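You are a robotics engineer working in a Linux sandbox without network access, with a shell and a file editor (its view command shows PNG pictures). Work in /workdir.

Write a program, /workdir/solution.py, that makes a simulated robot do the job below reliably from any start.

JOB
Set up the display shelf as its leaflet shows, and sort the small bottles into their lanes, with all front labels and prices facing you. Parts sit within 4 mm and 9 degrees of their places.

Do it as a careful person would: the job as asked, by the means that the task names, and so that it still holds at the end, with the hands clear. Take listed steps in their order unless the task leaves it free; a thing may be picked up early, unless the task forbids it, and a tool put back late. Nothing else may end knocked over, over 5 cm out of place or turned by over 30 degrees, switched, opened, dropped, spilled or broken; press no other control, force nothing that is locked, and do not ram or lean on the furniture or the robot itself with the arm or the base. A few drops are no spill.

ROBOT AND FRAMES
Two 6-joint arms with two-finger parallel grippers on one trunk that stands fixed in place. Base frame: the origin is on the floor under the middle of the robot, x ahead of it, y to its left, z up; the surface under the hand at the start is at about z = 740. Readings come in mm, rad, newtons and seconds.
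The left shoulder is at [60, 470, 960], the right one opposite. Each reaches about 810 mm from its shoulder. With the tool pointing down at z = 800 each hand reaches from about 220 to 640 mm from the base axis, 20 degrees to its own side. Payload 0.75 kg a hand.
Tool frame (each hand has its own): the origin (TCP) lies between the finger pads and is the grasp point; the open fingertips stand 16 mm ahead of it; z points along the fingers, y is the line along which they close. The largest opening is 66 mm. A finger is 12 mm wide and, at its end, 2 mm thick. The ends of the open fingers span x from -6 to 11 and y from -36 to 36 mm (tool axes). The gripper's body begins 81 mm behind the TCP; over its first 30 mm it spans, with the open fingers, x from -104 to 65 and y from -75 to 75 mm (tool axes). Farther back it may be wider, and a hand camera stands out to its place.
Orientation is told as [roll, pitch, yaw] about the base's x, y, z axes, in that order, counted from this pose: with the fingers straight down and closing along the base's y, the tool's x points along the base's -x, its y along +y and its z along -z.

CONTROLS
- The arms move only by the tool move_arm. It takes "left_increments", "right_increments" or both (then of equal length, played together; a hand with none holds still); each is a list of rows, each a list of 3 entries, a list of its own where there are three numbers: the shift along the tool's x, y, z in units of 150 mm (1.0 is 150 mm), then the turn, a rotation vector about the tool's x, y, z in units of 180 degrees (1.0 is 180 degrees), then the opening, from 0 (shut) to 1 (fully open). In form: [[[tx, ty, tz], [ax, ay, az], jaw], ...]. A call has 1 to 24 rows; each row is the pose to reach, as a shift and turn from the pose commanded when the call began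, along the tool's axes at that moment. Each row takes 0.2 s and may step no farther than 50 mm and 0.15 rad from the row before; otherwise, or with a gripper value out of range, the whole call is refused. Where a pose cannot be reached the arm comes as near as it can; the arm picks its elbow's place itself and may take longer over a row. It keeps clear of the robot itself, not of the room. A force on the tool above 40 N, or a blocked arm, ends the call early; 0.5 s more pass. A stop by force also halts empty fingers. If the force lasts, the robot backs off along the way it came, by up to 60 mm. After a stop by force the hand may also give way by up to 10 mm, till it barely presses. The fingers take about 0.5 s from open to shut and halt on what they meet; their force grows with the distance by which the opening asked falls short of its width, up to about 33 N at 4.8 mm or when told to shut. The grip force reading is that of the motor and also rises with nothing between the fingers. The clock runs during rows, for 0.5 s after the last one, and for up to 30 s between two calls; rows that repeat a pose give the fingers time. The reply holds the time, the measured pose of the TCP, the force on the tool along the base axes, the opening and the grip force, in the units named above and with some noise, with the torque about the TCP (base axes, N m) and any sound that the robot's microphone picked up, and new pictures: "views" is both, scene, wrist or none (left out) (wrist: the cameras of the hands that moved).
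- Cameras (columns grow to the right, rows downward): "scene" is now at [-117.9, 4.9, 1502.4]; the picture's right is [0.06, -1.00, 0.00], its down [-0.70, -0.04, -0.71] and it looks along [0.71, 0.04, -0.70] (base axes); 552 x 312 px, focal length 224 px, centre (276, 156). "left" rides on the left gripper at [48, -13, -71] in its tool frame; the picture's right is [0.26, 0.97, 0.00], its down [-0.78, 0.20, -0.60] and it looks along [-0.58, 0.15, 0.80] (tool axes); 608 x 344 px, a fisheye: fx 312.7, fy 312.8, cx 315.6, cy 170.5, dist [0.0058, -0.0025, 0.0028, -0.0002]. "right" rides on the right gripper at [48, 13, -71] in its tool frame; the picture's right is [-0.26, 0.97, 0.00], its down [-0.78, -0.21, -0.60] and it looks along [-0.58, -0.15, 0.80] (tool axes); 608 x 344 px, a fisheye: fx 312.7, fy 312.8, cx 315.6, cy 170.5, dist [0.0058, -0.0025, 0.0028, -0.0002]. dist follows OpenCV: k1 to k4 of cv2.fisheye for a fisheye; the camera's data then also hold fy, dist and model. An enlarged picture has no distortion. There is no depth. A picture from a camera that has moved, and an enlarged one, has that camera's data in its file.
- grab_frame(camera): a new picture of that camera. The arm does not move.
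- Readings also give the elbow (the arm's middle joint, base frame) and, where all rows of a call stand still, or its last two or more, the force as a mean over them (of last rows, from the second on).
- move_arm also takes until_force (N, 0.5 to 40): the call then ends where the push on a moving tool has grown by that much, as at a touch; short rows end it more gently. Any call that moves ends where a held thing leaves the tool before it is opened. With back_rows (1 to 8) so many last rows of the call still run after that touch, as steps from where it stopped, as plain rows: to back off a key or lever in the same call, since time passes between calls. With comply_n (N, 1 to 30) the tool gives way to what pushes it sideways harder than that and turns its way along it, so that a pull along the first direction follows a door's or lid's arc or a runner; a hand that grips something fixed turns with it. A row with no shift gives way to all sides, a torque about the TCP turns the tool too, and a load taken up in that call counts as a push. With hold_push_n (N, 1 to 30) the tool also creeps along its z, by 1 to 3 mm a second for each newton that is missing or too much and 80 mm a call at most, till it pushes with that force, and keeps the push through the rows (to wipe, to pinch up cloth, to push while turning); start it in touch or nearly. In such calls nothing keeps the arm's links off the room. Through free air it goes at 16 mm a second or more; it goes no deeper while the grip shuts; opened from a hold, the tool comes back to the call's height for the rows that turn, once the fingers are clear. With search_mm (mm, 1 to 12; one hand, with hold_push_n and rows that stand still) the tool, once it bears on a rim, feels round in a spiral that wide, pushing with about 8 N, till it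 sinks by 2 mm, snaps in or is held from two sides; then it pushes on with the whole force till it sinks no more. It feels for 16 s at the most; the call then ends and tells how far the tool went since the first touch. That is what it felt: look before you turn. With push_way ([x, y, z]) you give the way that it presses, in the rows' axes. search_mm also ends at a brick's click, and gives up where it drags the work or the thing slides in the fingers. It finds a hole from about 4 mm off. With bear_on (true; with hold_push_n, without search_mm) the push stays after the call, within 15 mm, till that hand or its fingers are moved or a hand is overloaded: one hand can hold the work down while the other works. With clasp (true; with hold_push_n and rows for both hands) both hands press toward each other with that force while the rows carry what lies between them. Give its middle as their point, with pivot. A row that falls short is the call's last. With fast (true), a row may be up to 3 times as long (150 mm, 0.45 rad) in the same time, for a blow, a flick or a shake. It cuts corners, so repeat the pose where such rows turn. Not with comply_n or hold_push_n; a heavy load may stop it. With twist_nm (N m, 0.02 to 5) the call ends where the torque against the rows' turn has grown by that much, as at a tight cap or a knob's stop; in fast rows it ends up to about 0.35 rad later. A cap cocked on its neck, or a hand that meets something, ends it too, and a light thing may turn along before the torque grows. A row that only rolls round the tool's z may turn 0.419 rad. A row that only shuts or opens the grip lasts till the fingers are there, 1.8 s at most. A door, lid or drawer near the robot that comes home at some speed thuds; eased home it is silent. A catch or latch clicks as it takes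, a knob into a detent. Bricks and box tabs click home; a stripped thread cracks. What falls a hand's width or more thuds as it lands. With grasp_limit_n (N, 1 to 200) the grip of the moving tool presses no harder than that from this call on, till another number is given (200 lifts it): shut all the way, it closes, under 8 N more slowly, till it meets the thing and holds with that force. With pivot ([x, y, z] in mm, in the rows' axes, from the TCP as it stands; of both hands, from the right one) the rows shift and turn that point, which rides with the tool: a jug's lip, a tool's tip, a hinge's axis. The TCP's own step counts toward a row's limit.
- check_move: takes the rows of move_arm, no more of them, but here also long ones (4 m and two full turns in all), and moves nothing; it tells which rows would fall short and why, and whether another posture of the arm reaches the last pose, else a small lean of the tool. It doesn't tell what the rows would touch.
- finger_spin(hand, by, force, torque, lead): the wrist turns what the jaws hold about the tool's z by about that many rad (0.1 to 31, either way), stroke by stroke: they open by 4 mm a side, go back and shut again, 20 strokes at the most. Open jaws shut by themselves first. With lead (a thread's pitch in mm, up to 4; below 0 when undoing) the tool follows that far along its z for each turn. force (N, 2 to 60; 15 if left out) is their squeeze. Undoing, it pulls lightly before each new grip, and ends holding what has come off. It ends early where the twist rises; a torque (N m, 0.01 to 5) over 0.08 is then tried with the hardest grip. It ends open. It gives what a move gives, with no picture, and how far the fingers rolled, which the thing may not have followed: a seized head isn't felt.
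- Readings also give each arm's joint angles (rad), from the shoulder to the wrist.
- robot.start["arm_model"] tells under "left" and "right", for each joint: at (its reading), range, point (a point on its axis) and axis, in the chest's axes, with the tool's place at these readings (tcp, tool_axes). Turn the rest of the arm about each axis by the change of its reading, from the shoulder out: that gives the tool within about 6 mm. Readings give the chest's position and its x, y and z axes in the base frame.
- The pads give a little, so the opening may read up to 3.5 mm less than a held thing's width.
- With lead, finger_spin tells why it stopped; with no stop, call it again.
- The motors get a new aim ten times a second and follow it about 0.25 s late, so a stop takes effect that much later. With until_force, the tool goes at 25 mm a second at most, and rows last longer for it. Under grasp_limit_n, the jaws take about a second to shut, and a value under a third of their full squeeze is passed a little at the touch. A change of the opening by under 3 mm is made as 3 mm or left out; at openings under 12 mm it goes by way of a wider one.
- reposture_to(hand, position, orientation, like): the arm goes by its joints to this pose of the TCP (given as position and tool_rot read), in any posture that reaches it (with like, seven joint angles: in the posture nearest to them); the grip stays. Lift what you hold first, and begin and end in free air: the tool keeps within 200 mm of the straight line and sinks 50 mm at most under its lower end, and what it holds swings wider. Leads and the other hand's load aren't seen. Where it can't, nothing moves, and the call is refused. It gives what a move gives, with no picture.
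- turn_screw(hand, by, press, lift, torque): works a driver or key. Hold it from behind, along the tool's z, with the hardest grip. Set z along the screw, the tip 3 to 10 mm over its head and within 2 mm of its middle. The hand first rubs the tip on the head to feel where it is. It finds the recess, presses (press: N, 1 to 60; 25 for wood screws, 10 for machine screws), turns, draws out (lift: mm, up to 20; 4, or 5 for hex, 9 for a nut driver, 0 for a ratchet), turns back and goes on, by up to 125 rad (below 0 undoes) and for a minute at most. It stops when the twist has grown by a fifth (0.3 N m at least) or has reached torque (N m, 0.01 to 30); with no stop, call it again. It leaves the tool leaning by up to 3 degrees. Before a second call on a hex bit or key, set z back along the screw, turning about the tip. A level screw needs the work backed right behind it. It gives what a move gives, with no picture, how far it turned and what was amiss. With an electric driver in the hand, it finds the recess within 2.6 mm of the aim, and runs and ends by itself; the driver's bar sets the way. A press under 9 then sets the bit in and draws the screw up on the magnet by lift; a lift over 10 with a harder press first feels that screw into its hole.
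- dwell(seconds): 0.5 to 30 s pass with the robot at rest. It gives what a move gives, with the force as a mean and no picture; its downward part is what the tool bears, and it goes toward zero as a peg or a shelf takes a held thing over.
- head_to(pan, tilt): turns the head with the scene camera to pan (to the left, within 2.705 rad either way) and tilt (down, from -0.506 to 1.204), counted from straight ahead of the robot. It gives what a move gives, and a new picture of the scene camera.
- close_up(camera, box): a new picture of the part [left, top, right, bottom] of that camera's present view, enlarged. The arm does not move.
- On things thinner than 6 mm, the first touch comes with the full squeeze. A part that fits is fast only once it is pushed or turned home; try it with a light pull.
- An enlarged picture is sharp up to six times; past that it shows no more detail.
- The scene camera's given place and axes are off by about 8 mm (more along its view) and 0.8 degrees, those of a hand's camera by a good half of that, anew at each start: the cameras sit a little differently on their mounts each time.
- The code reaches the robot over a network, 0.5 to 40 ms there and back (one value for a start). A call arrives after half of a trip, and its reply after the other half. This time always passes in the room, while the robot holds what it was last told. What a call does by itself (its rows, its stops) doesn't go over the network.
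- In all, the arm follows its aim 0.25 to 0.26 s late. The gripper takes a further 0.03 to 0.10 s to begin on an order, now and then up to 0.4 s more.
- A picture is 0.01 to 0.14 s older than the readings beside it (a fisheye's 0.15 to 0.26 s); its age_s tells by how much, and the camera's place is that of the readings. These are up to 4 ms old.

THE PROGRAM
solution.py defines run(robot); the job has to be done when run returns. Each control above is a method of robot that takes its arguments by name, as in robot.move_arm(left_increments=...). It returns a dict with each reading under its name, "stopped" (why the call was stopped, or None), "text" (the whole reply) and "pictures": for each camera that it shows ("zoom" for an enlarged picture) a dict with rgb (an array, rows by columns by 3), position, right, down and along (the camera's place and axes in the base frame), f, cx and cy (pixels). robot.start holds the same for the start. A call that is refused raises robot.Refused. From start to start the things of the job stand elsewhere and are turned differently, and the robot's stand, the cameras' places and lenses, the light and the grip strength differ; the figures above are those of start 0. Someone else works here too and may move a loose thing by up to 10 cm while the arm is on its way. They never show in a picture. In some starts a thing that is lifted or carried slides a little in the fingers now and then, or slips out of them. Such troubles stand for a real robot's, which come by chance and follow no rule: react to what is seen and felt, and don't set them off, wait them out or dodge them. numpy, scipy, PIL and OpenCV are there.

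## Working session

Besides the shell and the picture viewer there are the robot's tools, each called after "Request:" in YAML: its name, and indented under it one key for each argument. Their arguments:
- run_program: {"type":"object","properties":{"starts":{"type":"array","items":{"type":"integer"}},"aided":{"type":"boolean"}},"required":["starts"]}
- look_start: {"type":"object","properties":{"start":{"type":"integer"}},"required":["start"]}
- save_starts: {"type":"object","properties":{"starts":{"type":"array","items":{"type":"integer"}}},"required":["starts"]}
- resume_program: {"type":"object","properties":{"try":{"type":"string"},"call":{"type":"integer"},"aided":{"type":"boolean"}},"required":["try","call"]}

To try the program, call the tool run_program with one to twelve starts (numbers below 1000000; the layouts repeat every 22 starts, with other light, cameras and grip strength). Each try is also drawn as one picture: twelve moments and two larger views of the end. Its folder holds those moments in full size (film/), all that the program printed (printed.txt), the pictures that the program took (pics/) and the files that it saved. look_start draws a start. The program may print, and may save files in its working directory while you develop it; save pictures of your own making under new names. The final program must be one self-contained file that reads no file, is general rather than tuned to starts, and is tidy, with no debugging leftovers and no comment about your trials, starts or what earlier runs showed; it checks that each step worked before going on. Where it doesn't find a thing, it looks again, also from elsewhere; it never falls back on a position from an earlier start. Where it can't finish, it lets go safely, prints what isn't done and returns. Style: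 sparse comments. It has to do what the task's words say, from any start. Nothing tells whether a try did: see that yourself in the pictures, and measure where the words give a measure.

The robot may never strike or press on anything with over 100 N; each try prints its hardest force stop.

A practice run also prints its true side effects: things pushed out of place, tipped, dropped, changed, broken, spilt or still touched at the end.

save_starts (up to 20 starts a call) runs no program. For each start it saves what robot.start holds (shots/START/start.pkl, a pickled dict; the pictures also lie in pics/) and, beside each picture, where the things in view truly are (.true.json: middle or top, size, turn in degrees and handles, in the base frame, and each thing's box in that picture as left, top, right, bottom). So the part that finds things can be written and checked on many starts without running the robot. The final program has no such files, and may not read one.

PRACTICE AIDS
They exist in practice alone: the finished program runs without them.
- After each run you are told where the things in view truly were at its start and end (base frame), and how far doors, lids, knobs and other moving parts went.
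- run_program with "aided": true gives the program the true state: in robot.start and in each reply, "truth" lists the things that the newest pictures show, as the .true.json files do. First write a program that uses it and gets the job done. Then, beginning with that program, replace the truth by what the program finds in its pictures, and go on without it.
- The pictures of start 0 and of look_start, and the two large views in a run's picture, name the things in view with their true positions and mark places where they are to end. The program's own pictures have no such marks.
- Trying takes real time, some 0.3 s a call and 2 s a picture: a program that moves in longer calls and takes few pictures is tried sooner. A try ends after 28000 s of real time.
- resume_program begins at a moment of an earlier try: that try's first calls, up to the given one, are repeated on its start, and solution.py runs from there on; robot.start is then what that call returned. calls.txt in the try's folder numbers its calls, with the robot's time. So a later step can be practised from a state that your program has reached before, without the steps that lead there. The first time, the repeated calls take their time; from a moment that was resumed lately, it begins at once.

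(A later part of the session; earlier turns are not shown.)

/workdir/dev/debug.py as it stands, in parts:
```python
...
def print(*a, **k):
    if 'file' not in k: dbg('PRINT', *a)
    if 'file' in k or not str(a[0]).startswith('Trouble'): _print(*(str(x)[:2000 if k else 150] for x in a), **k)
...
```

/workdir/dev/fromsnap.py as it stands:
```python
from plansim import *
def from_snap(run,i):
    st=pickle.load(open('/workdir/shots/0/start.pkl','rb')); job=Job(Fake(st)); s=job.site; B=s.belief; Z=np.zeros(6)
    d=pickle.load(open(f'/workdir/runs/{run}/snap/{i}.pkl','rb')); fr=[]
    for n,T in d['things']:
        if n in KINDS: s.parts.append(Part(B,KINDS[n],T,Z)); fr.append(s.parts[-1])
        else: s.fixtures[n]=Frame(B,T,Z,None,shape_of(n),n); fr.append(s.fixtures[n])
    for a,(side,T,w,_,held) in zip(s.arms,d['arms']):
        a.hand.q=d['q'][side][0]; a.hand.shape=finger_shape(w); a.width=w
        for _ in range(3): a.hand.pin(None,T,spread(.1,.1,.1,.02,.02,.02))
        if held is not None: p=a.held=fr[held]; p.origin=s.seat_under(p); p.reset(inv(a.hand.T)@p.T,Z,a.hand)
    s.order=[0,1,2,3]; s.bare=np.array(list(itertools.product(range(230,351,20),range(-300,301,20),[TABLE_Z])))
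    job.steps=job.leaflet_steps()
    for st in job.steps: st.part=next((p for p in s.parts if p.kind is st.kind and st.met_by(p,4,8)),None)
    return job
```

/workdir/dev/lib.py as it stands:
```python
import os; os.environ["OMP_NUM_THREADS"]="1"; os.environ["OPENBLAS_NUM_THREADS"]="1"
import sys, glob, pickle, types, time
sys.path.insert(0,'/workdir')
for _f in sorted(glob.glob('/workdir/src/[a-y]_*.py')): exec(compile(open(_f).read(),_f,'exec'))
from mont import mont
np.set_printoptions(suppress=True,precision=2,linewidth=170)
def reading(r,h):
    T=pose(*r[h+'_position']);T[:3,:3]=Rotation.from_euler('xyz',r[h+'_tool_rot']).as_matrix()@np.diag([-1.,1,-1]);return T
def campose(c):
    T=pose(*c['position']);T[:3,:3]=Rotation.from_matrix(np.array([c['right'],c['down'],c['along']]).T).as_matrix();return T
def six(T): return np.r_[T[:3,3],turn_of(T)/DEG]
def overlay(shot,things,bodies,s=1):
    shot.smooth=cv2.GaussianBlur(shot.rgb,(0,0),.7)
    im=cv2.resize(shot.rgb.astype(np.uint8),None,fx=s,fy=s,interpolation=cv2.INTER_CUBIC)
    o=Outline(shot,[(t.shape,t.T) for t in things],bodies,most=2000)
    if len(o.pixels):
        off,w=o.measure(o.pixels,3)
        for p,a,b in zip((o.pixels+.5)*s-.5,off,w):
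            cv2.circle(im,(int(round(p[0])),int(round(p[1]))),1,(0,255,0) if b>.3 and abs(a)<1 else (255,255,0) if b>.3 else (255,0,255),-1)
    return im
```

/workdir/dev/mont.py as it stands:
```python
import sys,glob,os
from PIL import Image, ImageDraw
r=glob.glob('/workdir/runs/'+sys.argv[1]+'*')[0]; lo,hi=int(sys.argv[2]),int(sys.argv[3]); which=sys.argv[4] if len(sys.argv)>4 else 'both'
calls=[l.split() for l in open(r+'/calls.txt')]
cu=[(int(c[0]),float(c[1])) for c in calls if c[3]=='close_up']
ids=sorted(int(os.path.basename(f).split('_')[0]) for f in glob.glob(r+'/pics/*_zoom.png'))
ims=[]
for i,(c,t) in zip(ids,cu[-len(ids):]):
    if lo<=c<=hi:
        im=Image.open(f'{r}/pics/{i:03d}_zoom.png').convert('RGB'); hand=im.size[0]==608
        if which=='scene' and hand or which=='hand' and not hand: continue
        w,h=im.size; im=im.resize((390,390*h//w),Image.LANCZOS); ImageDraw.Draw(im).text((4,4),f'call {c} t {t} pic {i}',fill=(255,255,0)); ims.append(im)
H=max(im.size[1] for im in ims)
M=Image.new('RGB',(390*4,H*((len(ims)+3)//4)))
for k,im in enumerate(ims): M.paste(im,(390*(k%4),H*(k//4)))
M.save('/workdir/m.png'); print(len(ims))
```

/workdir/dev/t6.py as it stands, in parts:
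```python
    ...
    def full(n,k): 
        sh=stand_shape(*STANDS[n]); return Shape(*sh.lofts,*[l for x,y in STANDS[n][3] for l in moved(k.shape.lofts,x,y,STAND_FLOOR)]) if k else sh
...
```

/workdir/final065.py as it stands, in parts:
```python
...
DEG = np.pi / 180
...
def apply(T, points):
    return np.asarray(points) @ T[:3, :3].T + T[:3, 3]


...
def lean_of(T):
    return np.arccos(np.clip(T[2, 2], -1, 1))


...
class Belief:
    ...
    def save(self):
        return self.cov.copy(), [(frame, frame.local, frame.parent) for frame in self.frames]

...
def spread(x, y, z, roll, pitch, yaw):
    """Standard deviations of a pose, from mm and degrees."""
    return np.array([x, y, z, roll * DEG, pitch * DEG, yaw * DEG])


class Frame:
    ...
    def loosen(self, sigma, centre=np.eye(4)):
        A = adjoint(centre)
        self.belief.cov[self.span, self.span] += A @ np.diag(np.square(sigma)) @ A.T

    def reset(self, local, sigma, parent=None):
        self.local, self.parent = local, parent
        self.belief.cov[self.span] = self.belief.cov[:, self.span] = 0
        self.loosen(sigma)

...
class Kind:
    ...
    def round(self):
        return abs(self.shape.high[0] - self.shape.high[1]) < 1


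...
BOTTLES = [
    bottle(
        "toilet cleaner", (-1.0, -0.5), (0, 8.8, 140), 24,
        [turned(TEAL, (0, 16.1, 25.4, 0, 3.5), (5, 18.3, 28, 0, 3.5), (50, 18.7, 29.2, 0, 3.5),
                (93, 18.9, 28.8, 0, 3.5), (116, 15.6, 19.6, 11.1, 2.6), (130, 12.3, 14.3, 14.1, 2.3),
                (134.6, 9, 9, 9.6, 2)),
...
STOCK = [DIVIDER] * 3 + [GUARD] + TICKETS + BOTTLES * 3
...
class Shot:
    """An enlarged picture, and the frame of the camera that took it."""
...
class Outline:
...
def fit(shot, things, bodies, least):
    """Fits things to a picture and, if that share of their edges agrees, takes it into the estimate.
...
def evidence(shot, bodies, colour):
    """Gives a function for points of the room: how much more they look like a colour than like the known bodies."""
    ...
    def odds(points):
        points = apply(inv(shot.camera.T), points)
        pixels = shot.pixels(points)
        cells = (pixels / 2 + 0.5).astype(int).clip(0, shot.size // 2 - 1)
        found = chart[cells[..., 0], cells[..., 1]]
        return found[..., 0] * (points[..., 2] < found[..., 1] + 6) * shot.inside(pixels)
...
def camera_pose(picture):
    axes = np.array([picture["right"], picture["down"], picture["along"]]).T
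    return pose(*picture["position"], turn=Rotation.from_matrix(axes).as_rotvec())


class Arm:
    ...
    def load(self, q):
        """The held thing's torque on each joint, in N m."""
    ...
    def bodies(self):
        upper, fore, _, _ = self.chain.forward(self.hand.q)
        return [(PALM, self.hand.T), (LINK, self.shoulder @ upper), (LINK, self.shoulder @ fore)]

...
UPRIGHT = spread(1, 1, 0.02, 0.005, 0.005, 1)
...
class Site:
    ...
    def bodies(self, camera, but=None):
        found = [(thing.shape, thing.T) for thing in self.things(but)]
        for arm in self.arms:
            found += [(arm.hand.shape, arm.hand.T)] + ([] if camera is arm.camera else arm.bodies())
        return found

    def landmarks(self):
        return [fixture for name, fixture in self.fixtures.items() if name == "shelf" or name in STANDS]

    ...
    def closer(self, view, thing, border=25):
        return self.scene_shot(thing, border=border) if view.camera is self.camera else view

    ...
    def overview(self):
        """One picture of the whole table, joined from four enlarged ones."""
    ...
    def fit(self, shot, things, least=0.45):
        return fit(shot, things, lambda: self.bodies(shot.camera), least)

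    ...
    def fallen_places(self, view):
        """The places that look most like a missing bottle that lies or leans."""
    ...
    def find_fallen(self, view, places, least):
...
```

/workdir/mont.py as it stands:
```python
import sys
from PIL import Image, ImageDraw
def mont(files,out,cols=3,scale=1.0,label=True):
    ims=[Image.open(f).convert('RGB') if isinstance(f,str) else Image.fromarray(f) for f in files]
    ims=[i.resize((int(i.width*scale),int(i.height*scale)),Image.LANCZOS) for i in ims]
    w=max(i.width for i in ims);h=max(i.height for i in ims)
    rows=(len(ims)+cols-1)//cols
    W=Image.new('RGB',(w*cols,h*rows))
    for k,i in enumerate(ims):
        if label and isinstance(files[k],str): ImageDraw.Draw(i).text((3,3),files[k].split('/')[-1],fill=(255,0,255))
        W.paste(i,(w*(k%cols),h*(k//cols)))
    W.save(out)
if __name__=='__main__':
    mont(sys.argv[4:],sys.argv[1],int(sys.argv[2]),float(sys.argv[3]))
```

View /workdir/m.png

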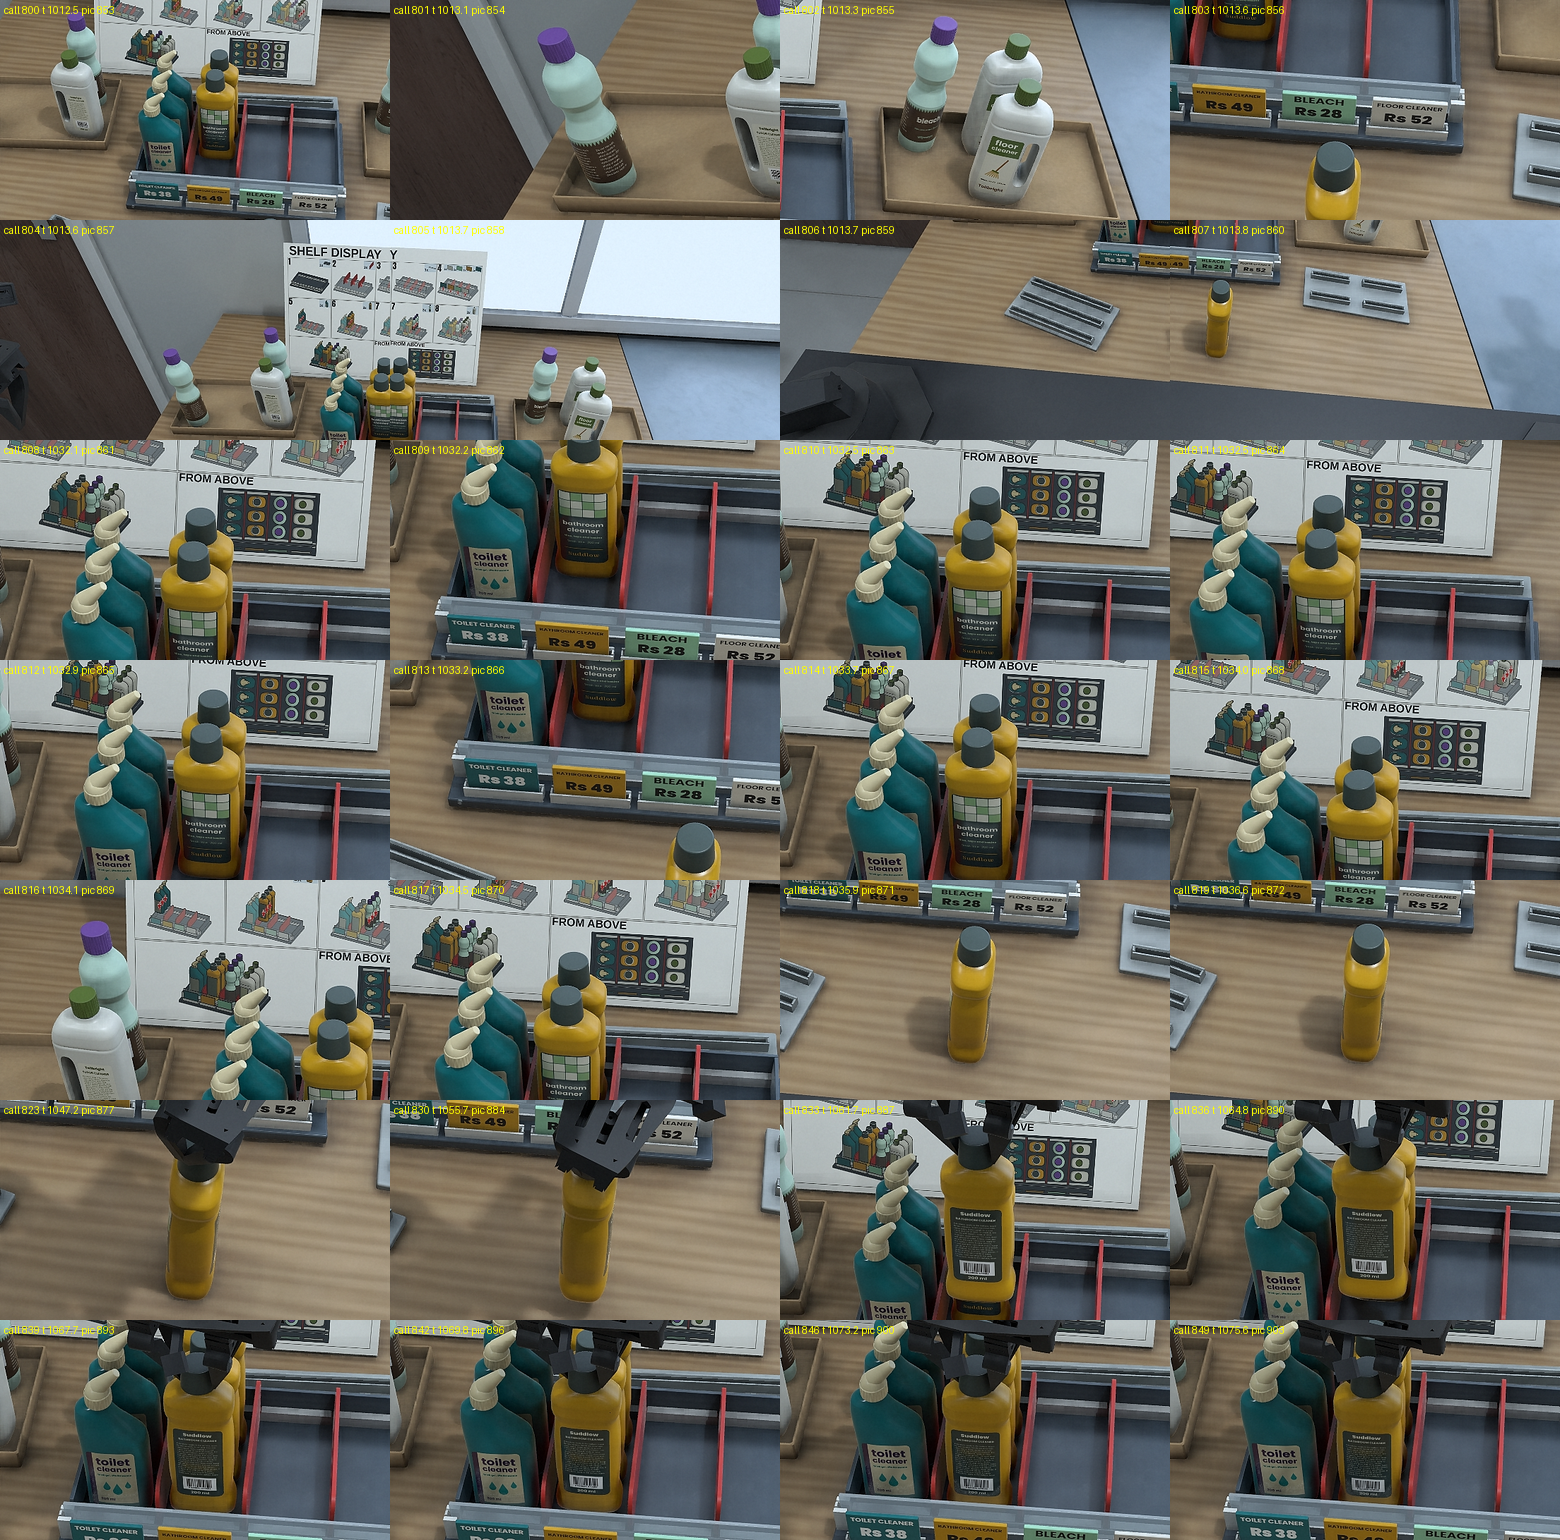

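```bash
cd /workdir; python3 dev/mont.py 067_start389 1318 1378 both; sed -n '1356,1376p' runs/067_start389/calls.txt | tr '\n' ';'
```

```text
41
1356 1644.4 s move_arm;1357 1644.6 s close_up;1358 1669.8 s move_arm;1359 1670.5 s reposture_to;1360 1674.3 s move_arm;1361 1674.6 s close_up;1362 1697.8 s move_arm;1363 1698.1 s close_up;1364 1718.9 s move_arm;1365 1719.2 s close_up;1366 1741.2 s move_arm;1367 1741.9 s reposture_to;1368 1745.7 s move_arm;1369 1745.9 s close_up;1370 1769.4 s move_arm;1371 1770.7 s move_arm;1372 1770.7 s close_up;1373 1770.9 s close_up;1374 1775.5 s move_arm;1375 1776.2 s reposture_to;1376 1776.2 s close_up;
```

View /workdir/m.png

```text
read_image /workdir/m.png failed: ret.returncode=1, ret.stderr=b'convert: the picture is 1560x4290 pixels; each side may be at most 4096\n'
```

```bash
cd /workdir; python3 - <<'EOF'
from PIL import Image
im=Image.open('m.png'); print(im.size)
EOF
python3 - <<'EOF'
import glob,os,collections
from PIL import Image, ImageDraw
r='/workdir/runs/067_start389'
calls=[l.split() for l in open(r+'/calls.txt')]
cu=[(int(c[0]),float(c[1])) for c in calls if c[3]=='close_up']
ids=sorted(int(os.path.basename(f).split('_')[0]) for f in glob.glob(r+'/pics/*_zoom.png'))
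print(len(cu),len(ids),ids[-5:],cu[-5:])
print([(i,Image.open(f'{r}/pics/{i:03d}_zoom.png').size) for i in ids[-12:]])
EOF
ls runs/067_start389/pics | sort -n | tail -3; ls runs/067_start389/film
```

```text
(1560, 4290)
856 856 [1651, 1652, 1653, 1655, 1657] [(1581, 2222.8), (1582, 2222.8), (1583, 2223.0), (1585, 2227.2), (1587, 2247.1)]
[(1644, (552, 312)), (1645, (552, 312)), (1646, (552, 312)), (1647, (552, 312)), (1648, (552, 312)), (1649, (552, 312)), (1650, (552, 312)), (1651, (552, 312)), (1652, (552, 312)), (1653, (552, 312)), (1655, (608, 608)), (1657, (608, 608))]
1655_zoom.png
1657_zoom.json
1657_zoom.png
00_0s.png
01_45s.png
02_108s.png
03_217s.png
04_336s.png
05_516s.png
06_712s.png
07_883s.png
08_1088s.png
09_1492s.png
10_1872s.png
11_2272s.png
```

View /workdir/runs/067_start389/film.png

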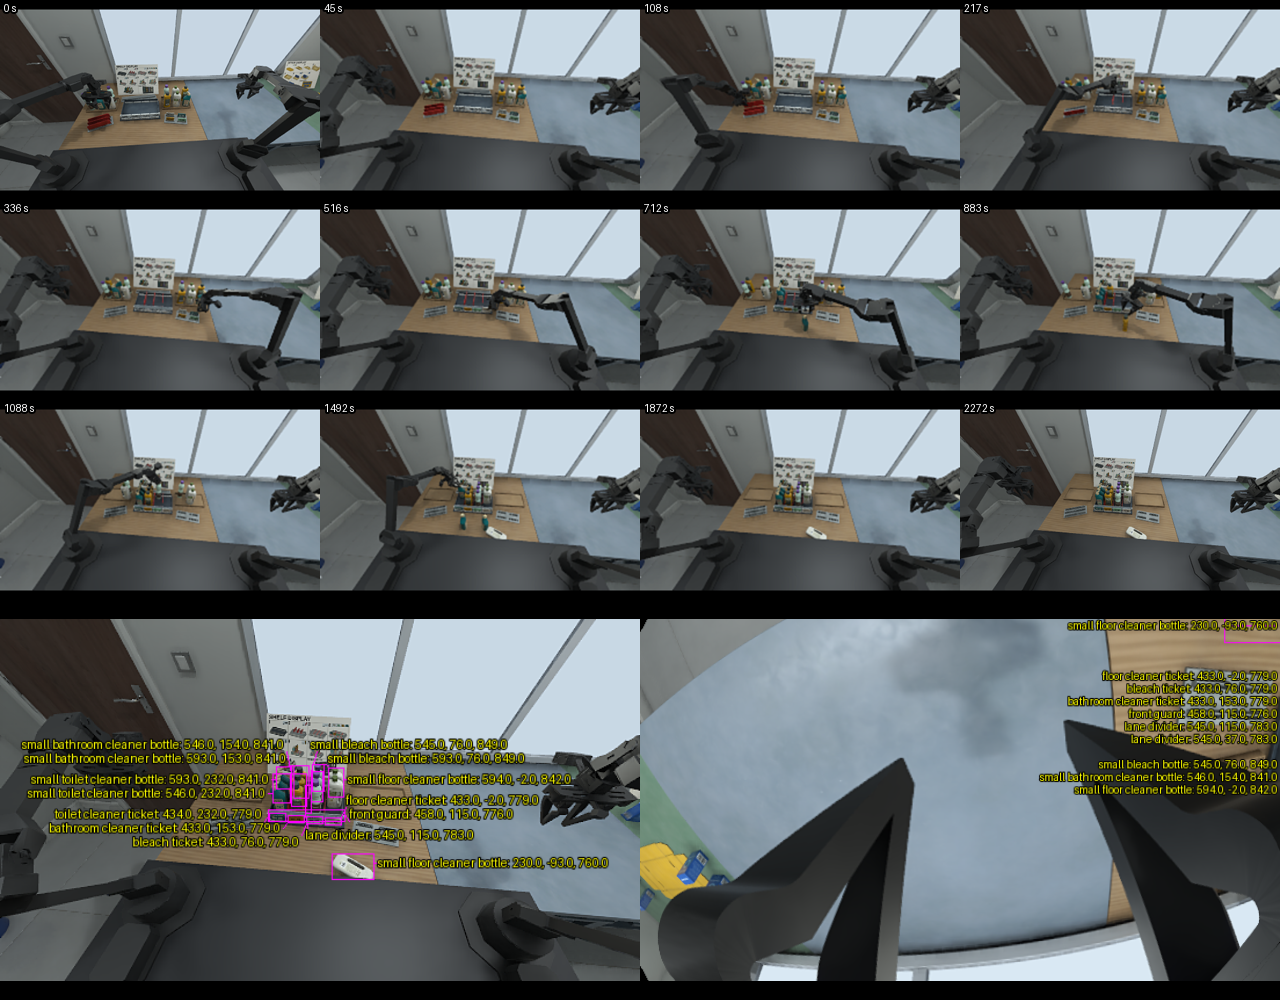

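```bash
cd /workdir; cat > dev/mont2.py <<'EOF'
import sys,glob,os
from PIL import Image, ImageDraw
r='/workdir/runs/'+sys.argv[1]; want=[int(a) for a in sys.argv[2:]]
calls=[l.split() for l in open(r+'/calls.txt')]
cu=[int(c[0]) for c in calls if c[3]=='close_up']
ids=sorted(int(os.path.basename(f).split('_')[0]) for f in glob.glob(r+'/pics/*_zoom.png'))
ims=[]
for i,c in zip(ids,cu[-len(ids):]):
    if c in want:
        im=Image.open(f'{r}/pics/{i:03d}_zoom.png').convert('RGB'); im.thumbnail((520,400)); ImageDraw.Draw(im).text((4,4),f'call {c} pic {i}',fill=(255,255,0)); ims.append(im)
H=max(im.size[1] for im in ims); M=Image.new('RGB',(520*3,H*((len(ims)+2)//3)))
for k,im in enumerate(ims): M.paste(im,(520*(k%3),H*(k//3)))
M.save('/workdir/m.png'); print(len(ims))
EOF
sed -n '1112,1146p' runs/067_start389/calls.txt | awk '{printf "%s:%s ",$1,substr($4,1,2)}'; python3 dev/mont2.py 067_start389 1120 1121 1123 1124 1126 1127 1138 1139 1141 1142 1365 1369 1372 1373
```

```text
1112:mo 1113:mo 1114:mo 1115:re 1116:mo 1117:mo 1118:mo 1119:cl 1120:cl 1121:mo 1122:mo 1123:mo 1124:re 1125:mo 1126:mo 1127:mo 1128:mo 1129:mo 1130:re 1131:cl 1132:cl 1133:cl 1134:cl 1135:cl 1136:cl 1137:cl 1138:cl 1139:cl 1140:cl 1141:cl 1142:cl 1143:mo 1144:mo 1145:cl 1146:cl 9
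```

View /workdir/m.png

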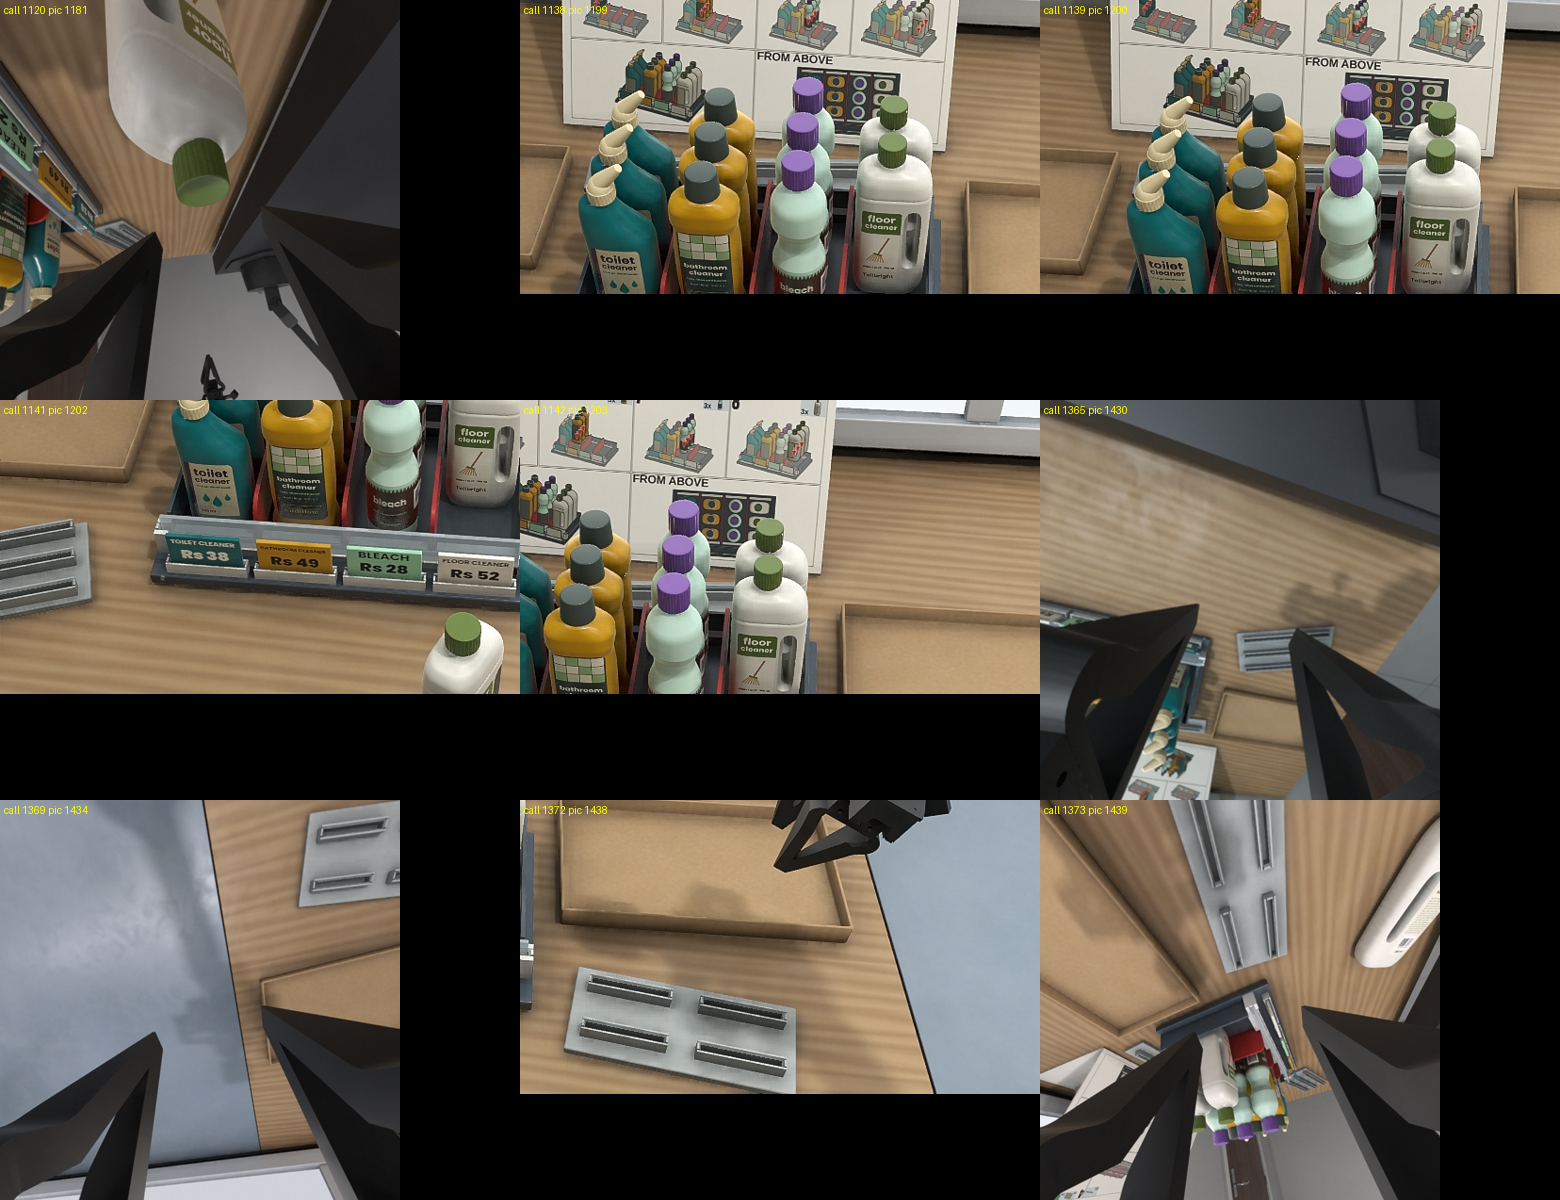

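```bash
cd /workdir; sed -i 's/im.thumbnail((520,400))/im.thumbnail((390,260))/; s/520\*3,H\*((len(ims)+2)\/\/3)/390*4,H*((len(ims)+3)\/\/4)/; s/520\*(k%3),H\*(k\/\/3)/390*(k%4),H*(k\/\/4)/' dev/mont2.py; sed -n '1143,1200p' runs/067_start389/calls.txt | awk '{printf "%s:%s ",$1,substr($4,1,2)}'; python3 dev/mont2.py 067_start389 $(seq 1131 1137) 1140 $(seq 1143 1182)
```

```text
1143:mo 1144:mo 1145:cl 1146:cl 1147:mo 1148:mo 1149:mo 1150:cl 1151:cl 1152:mo 1153:cl 1154:cl 1155:mo 1156:cl 1157:cl 1158:mo 1159:mo 1160:mo 1161:mo 1162:mo 1163:mo 1164:cl 1165:cl 1166:mo 1167:mo 1168:cl 1169:cl 1170:mo 1171:mo 1172:mo 1173:cl 1174:cl 1175:mo 1176:mo 1177:mo 1178:cl 1179:cl 1180:mo 1181:mo 1182:mo 1183:cl 1184:cl 1185:mo 1186:cl 1187:cl 1188:mo 1189:cl 1190:cl 1191:mo 1192:cl 1193:cl 1194:mo 1195:mo 1196:mo 1197:mo 1198:mo 1199:mo 1200:cl 24
```

View /workdir/m.png

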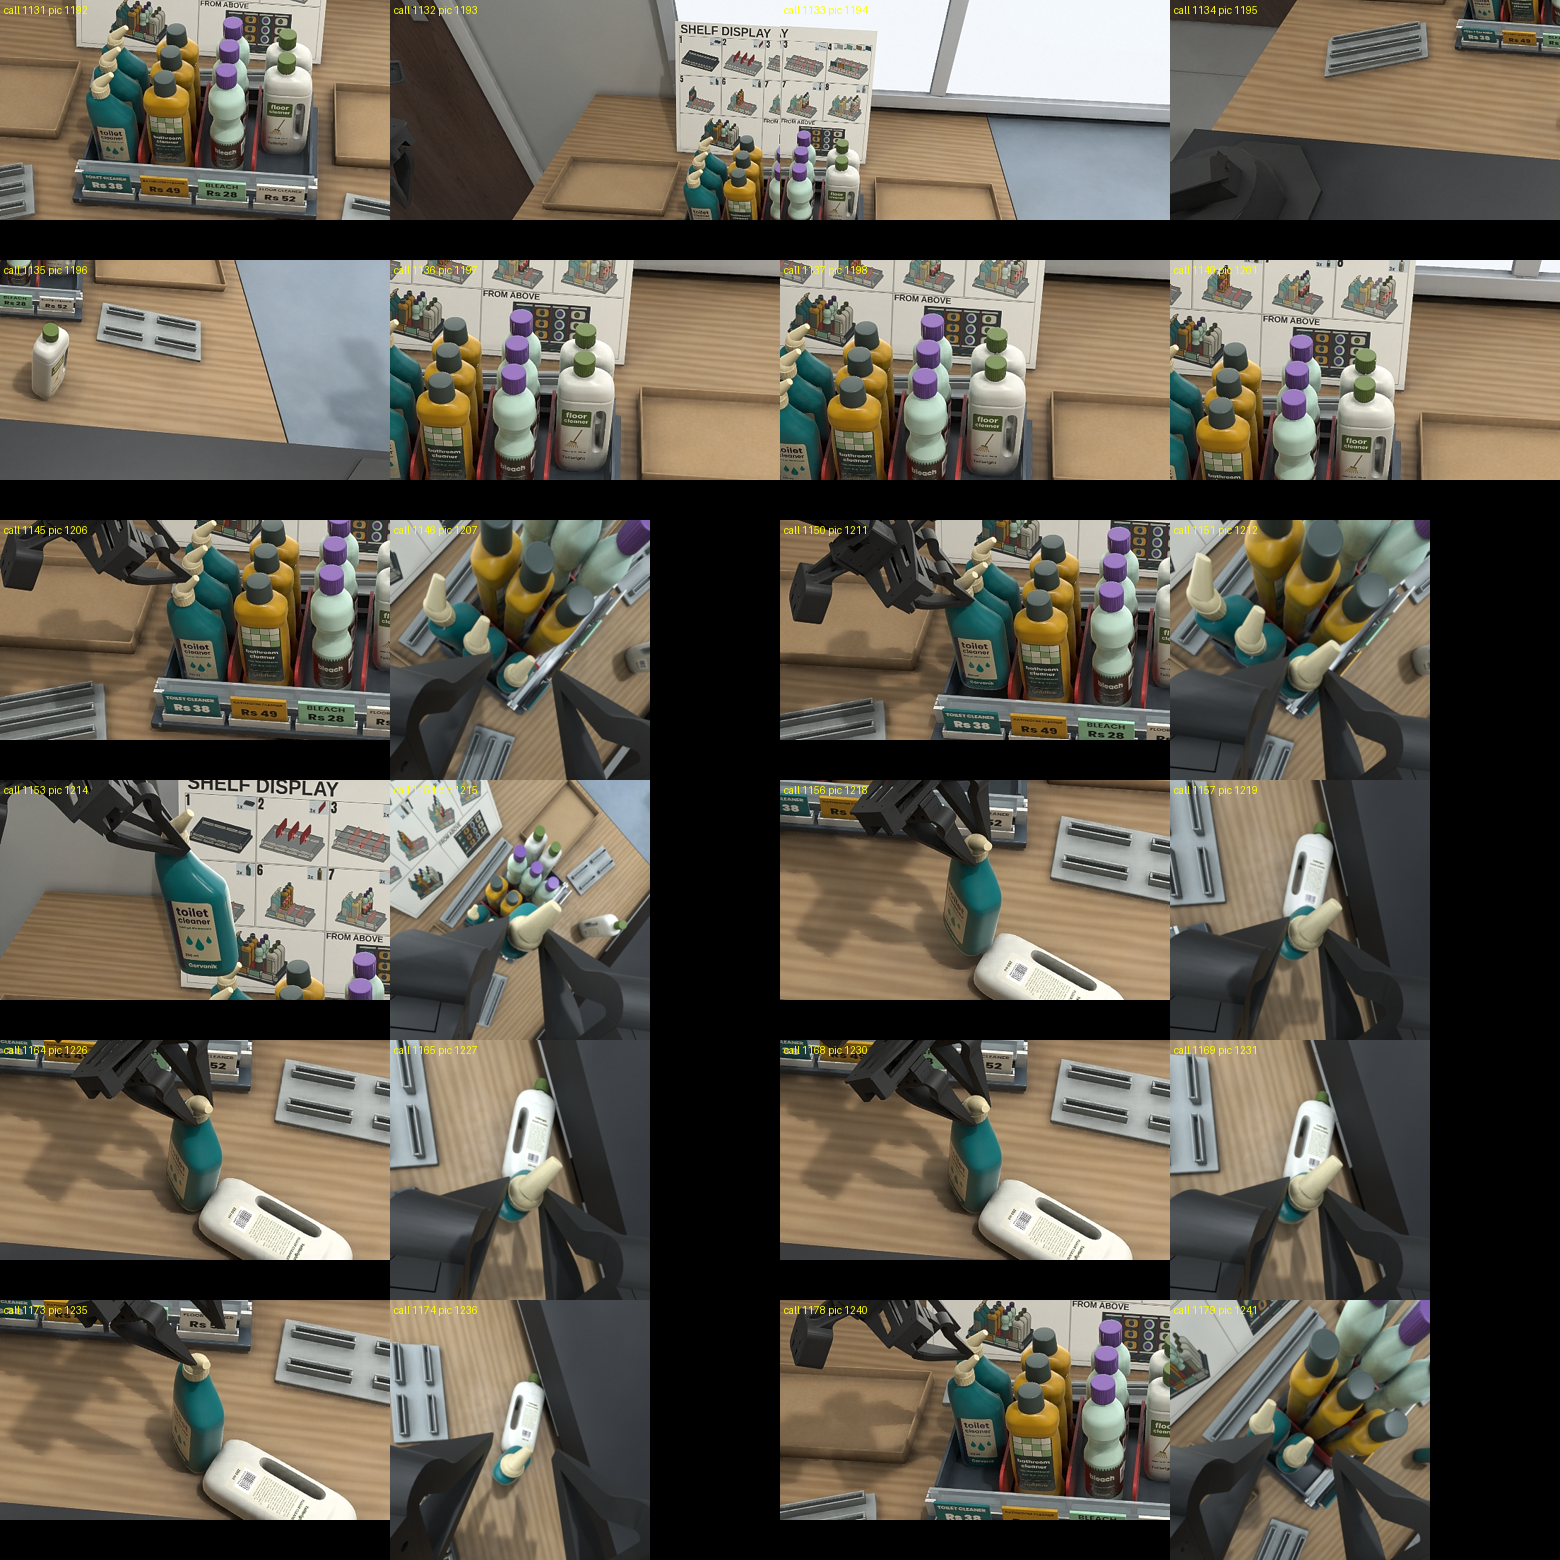

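```bash
cd /workdir
ls dev; for r in runs/*/; do if [ -d $r/snap ]; then n=$(ls $r/snap | grep -c '^1[0-9]\{4\}.png'); t=$(ls $r/snap | grep -c png); echo -n "$(basename $r):$n/$t "; fi; done; echo; cat dev/snap.py; cat runs/067_start389/pics/1203_zoom.json; sed -n 60,90p dev/debug.py | cut -c1-260
```

```text
arm.pkl
b0.pkl
b1.pkl
b2.pkl
b_models_param.py
ba.py
ba_shelf.py
base0.py
bench.py
bias.py
bp.py
c_wide_colour.py
cal_finger.py
cal_shelf.py
calib.py
deadend.py
debug.py
dg.py
dropplate.py
ed.py
ends.py
exp1.py
exp2.py
exp3.py
exp_pivot.py
exp_slip.py
fake.py
fake2.py
fall1.py
fall2.py
fall3.py
fall4.py
fall5.py
final.py
fromsnap.py
held.pkl
held.py
held2.pkl
lab.pkl
lib.py
liesim.py
loc1.pkl
loc3.pkl
loc8.pkl
mont.py
mont2.py
o.txt
o0.txt
o1.txt
o2.txt
plansim.py
plat.py
post.pkl
probe.py
ps.sh
regrip.py
rule.py
scat.py
scatter.py
setd.py
show.py
slipplate.py
snap.py
snap2.py
split.py
st.sh
stray.py
t1.py
t10.py
t11.py
t12.py
t13.py
t14.py
t15.py
t16.py
t17.py
t18.py
t19.py
t2.py
t20.py
t21.py
t3.py
t4.py
t5.py
t6.py
t7.py
t8.py
t9.py
tex_bathroom.npy
tex_bleach.npy
tex_floor.npy
tex_toilet.npy
topple.py
truth.py
v1.py
v2.py
views.pkl
009_start3:1/20 010_start25:1/239 010_start3:1/29 011_start12:1/110 011_start47:1/111 012_start66:0/16 012_start74:0/16 012_start76:0/16 012_start79:0/16 012_start83:0/16 012_start87:0/16 013_start1:1/211 013_start3:1/50 014_start0:1/118 014_start1:1/195 014_start3:1/228 014_start5:1/468 015_start100:1/165 015_start105:1/149 015_start107:1/62 015_start88:1/142 015_start90:1/155 015_start96:1/144 016_start100:1/297 016_start105:1/550 016_start107:1/567 016_start88:1/495 016_start90:1/484 016_start96:1/331 017_start100:1/507 017_start114:1/514 017_start116:1/552 017_start125:1/618 017_start128:1/512 017_start96:1/568 018_start135:1/488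 018_start139:1/518 018_start141:1/749 018_start142:1/534 018_start145:3/474 018_start153:1/591 019_start141:1/485 019_start145:1/648 019_start165:1/136 019_start168:8/378 019_start170:1/472 019_start174:2/534 022_start165:3/527 022_start168:1/529 022_start177:4/572 022_start181:3/535 022_start194:1/596 022_start206:1/543 023_start220:2/522 023_start223:8/416 023_start232:1/508 023_start235:1/527 023_start237:1/570 023_start241:1/559 024_start14:0/0 024_start3:0/0 025_start0:0/0 025_start14:0/0 025_start3:0/0 025_start5:0/0 026_start0:0/0 026_start10:0/0 026_start5:0/0 026_start8:0/0 027_start0:0/0 027_start1:0/0 027_start10:0/0 027_start2:0/0 028_start0:0/0 028_start1:0/0 028_start10:0/0 028_start5:0/0 029_start0:0/0 029_start1:0/0 029_start5:0/0 029_start8:0/0 030_start242:1/522 030_start243:3/566 030_start244:1/530 030_start245:1/609 030_start246:1/562 030_start247:1/494 031_start248:1/537 031_start249:1/516 031_start250:1/497 031_start251:1/508 031_start252:1/554 031_start253:1/484 035_start260:1/647 035_start261:2/592 035_start262:1/553 035_start263:1/613 036_start260:1/585 036_start261:1/517 036_start262:1/579 036_start264:1/654 037_start260:1/848 037_start263:1/781 037_start264:1/119 037_start265:2/808 051_start301:1/676 051_start308:3/569 051_start312:3/254 051_start320:3/586 054_start0:1/71 054_start26:1/72 054_start4:1/72 054_start7:1/71 055_start0:1/73 055_start4:1/88 055_start7:1/71 056_start0:1/79 056_start4:1/104 056_start7:1/185 057_start4:1/94 057_start7:1/79 057_start9:1/93 060_start18:17/1901 061_start1:2/106 061_start13:2/104 061_start20:2/96 061_start8:2/103 062_start2:21/416 062_start9:16/432 063_start1:11/289 063_start8:11/325 064_start18:12/352 064_start5:13/404 
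from lib import *
KINDS={k.name:k for k in [DIVIDER,GUARD,*TICKETS,*BOTTLES]}
KINDS.update({k.name.split()[0]+' ticket':k for k in TICKETS})
def shape_of(n): return KINDS[n].shape if n in KINDS else stand_shape(*STANDS[n]) if n in STANDS else {'platform':PLATFORM,'shelf':SHELF,'leaflet':LEAFLET}.get(n,TRAY)
def load(run,i,B=None):
    d=pickle.load(open(f'/workdir/runs/{run}/snap/{i}.pkl','rb'));B=B or Belief()
    s=Shot(dict(rgb=cv2.imread(f'/workdir/runs/{run}/snap/{i}.png')[...,::-1],f=d['f'],cx=d['centre'][0]+.5,cy=d['centre'][1]+.5),Frame(B,d['cam'],spread(.3,.3,.3,.05,.05,.05),name=d['name']))
    d['th']=[types.SimpleNamespace(name=n,T=T,shape=shape_of(n)) for n,T in d['things']]
    d['rob']=[]
    for side,T,w,bs,held in d['arms']: d['rob']+=[(finger_shape(w),T)]+([] if side==d['name'] else list(zip((PALM,LINK,LINK),bs)))
    return s,d
if __name__=='__main__':
    ims=[];sc=float(sys.argv[2])
    for a in sys.argv[3:]:
        s,d=load(sys.argv[1],int(a.rstrip('r')))
        ims.append(cv2.resize(s.rgb.astype(np.uint8),None,fx=sc,fy=sc,interpolation=cv2.INTER_AREA) if a[-1]=='r' else overlay(s,d['th'],[(t.shape,t.T) for t in d['th']]+d['rob'],sc))
    mont(ims,'/workdir/m.png',min(len(ims),max(1,int(1900/(608*sc)))))
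{"position": [-120.5, 6.8, 1498.6], "right": [0.079, -0.9969, 0.0], "down": [-0.7289, -0.0577, -0.6822], "along": [0.6801, 0.0539, -0.7311], "f": 1118.1, "cx": 186.0, "cy": 294.0, "age_s": 0.035}_wrap(Handler, 'carry', None, lambda job, arm, seat: dbg('CARRY', arm.side, arm.held.name, six(seat.T).round()))
_wrap(Handler, 'put', None, lambda job, arm, seat: dbg('  put'))
_wrap(Handler, 'look_at_held', lambda L, r, job, arm: (apart(L, arm.held.local)[0] > 4 or apart(L, arm.held.local)[1] > .05) and dbg('SLID', six(inv(L) @ arm.held.local)), lambda job, arm: arm.held.local)
_wrap(Handler, 'release', lambda p, r, job, arm, seat: dbg('DONE', p.name, six(inv(seat.T) @ p.T), true_err(p), 'wall %.0f cpu %.0f' % (time.time() - _S['t0'], time.process_time())),
      lambda job, arm, seat: dbg('   release', foot_error(arm.held, seat).ravel(), six(inv(seat.T) @ arm.held.T)[3:]) or arm.held)
_wrap(Handler, 'find_swung', lambda L, r, h, arm: dbg('SWUNG', six(inv(L) @ arm.held.local), 'lean %.0f' % (lean_of(arm.held.T) / DEG), 'pads', apply(inv(arm.held.local), PADS), true_err(arm.held)), lambda h, arm: arm.held.local)
_wrap(Handler, 'drag', lambda c, r, h, arm, part, *a: dbg('DRAGGED FALLEN', six(part.T).round(), true_err(part)), lambda h, arm, part, grasp, move: dbg('DRAG FALLEN', arm.side, part.name, six(part.T).round(), grasp[:3, 3].round(), 'to', six(move).round()))
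_wrap(Job, 'plan', lambda t, h, job, part, *a: dbg('  plan', part.name, h and round(h.cost, 1), '%.1fs' % (time.process_time() - t)), lambda *a: time.process_time())
_wrap(Site, 'read_label', lambda y, r, s, shot, p: dbg('   label %.0f doubt %.0f' % ((yaw_of(p.T) - y) / DEG, p.doubt / DEG)), lambda s, shot, p: yaw_of(p.T))
_wrap(Site, 'search', lambda c, r, s, v, *a: dbg('SEARCH', v.id, r, len(s.fixtures), {k.name for k in STOCK if s.lacks(k)}, s.order))
def _rev(c, r, job):
    dbg('REVIEW', ' '.join('%s' % (s.part and '%.1f/%.0f' % min((apart(s.part.T @ pose(z=s.part.shape.high[2] / 2), e.T @ pose(z=s.part.shape.high[2] / 2))[0].round(1), apart(s.part.T, e.T)[1] / DEG) for e in both_ways(s.kind, [s.seat]))) for s in job.steps), 
_wrap(Job, 'review', _rev)
_print = print
def print(*a, **k):
    if 'file' not in k: dbg('PRINT', *a)
    if 'file' in k or not str(a[0]).startswith('Trouble'): _print(*(str(x)[:2000 if k else 150] for x in a), **k)
_run = run
def run(robot):
    try: _run(Spy(robot))
    except Exception: dbg(traceback.format_exc()); _print(traceback.format_exc()[-400:])
```

```bash
cd /workdir; cat > dev/upset.py <<'EOF'
from fromsnap import *
import json, glob, os
def pic(run, i, kind='zoom'):
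    d = json.load(open(f'/workdir/runs/{run}/pics/{i:03d}_{kind}.json')); d['rgb'] = cv2.imread(f'/workdir/runs/{run}/pics/{i:03d}_{kind}.png')[..., ::-1]; return d
def zooms(run):
    cu = [int(l.split()[0]) for l in open(f'/workdir/runs/{run}/calls.txt') if l.split()[3] == 'close_up']
    ids = sorted(int(os.path.basename(f).split('_')[0]) for f in glob.glob(f'/workdir/runs/{run}/pics/*_zoom.png'))
    return dict(zip(cu[-len(ids):], ids))
def fake_close_up(s, shots):
    L = s.lenses['scene']
    def close_up(cam, box):
        box = np.round(box); k = 552 / (box[2] - box[0]); F = L['f'] * k; C = (np.array([L['cx'], L['cy']]) - box[:2]) * k
        J = np.full((312, 552, 3), np.nan, np.float32)
        for src in sorted(shots, key=lambda x: x.f):
            r = F / src.f; im = cv2.GaussianBlur(src.rgb, (0, 0), 0.4 / r) if r < .8 else src.rgb
            P = cv2.warpAffine(im, np.c_[np.eye(2) * r, C - .5 - src.centre * r], (552, 312), borderValue=3 * [np.nan])
            both = np.isfinite(J + P); J = np.where(np.isnan(P), J, P * (J[both].sum() + 1) / (P[both].sum() + 1))
        return Shot(dict(rgb=np.nan_to_num(J), f=F, cx=C[0], cy=C[1]), cam)
    s.close_up = close_up
def plain(run, first, like, gone):
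    """overview at calls first..first+3 of a run without snaps; the state is the end of run like, less some steps."""
    last = max(int(f[:-4]) for f in os.listdir(f'/workdir/runs/{like}/snap') if f.endswith('.pkl') and len(f) < 9)
    job = from_snap(like, last); s = job.site; Z = zooms(run); s.lenses['scene'] = pic(run, 1, 'scene')
    for k in gone: s.parts.remove(job.steps[k].part); job.steps[k].part = None
    s.camera.reset(camera_pose(s.lenses['scene']), spread(10, 10, 12, .8, .8, .8))
    shots = []
    while first + len(shots) in Z: shots.append(Shot(pic(run, Z[first + len(shots)]), s.camera))
    tiles = iter(shots); s.close_up = lambda *a: next(tiles); view = s.overview(); fake_close_up(s, [view] + shots[4:])
    for _ in range(2): r = s.fit(view, s.landmarks()[:1] + s.parts, 0.3)
    for f in s.fixtures.values():
        if f.name != 'shelf': f.loosen(UPRIGHT * 2); s.fit(view, [f], .4)
    s.shelved = set(STOCK)
    return job, view
def snapped(run, i):
    job = from_snap(run, i); s = job.site; view, d = load(run, i)
    s.lenses['scene'] = pic(run, 1, 'scene') if os.path.exists(f'/workdir/runs/{run}/pics/001_scene.json') else s.lenses['scene']
    s.camera.reset(d['cam'], spread(.2, .2, .2, .02, .02, .02)); view.camera = s.camera; shots = [view]; k = i - 9999
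    while os.path.exists(f'/workdir/runs/{run}/snap/{k}.png'): shots.append(load(run, k)[0]); k += 1
    fake_close_up(s, shots); s.shelved = set(STOCK)
    return job, view, d
EOF
cd dev; python3 - <<'EOF'
from upset import *
ims=[]
for first in (1132,1331):
    job,view=plain('067_start389',first,'051_start301',[19]); s=job.site
    kind=BOTTLES[3]; odds=evidence(view,s.bodies(view.camera),kind.shape.lofts[0][1])
    t=time.time(); places=s.fallen_places(view); print('%.0fs'%(time.time()-t))
    tp=s.try_part
    for k,T in places:
        n=len(s.parts); s.find_fallen(view,[(k,T)],0.68); p=s.parts[n:] 
        print(apply(T,(0,0,80)).round(), round(lean_of(T)/DEG), 'ev %.2f'%odds(apply(T,kind.shape.skin)).mean(), [(apply(q.T,(0,0,80)).round(), round(lean_of(q.T)/DEG), round(odds(apply(q.T,kind.shape.skin)).mean(),2), round(s.fit(s.closer(view,q),[q]) or 0,2)) for q in p])
        if p: ims.append(overlay(s.closer(view,p[0]),p,s.bodies(view.camera),1))
        del s.parts[n:]
if ims: mont(ims,'/workdir/m.png',3)
EOF
```

```text
19s
[649. -15. 806.] 45 ev 0.00 []
[664.  90. 806.] 45 ev -0.08 []
[704. -10. 806.] 45 ev 0.01 []
[704. -26. 806.] 45 ev -0.02 []
[659.  17. 806.] 45 ev -0.04 []
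[664. 130. 806.] 45 ev -0.08 []
[659. 152. 806.] 45 ev -0.07 []
[648.  27. 806.] 45 ev -0.04 []
[418. 142. 806.] 45 ev -0.13 []
[694.  30. 806.] 45 ev -0.10 []
15s
[674. -20. 760.] 90 ev 0.00 []
[634.  80. 760.] 90 ev -0.01 []
[619. 141. 806.] 45 ev -0.02 []
[694.  80. 760.] 90 ev -0.02 []
[714.  -4. 806.] 45 ev -0.02 []
[698.  54. 786.] 68 ev -0.08 []
[855. -52. 760.] 90 ev -0.16 []
[641.  48. 760.] 90 ev -0.02 []
[715. -31. 786.] 68 ev -0.04 []
[644. -26. 806.] 45 ev -0.12 []
```

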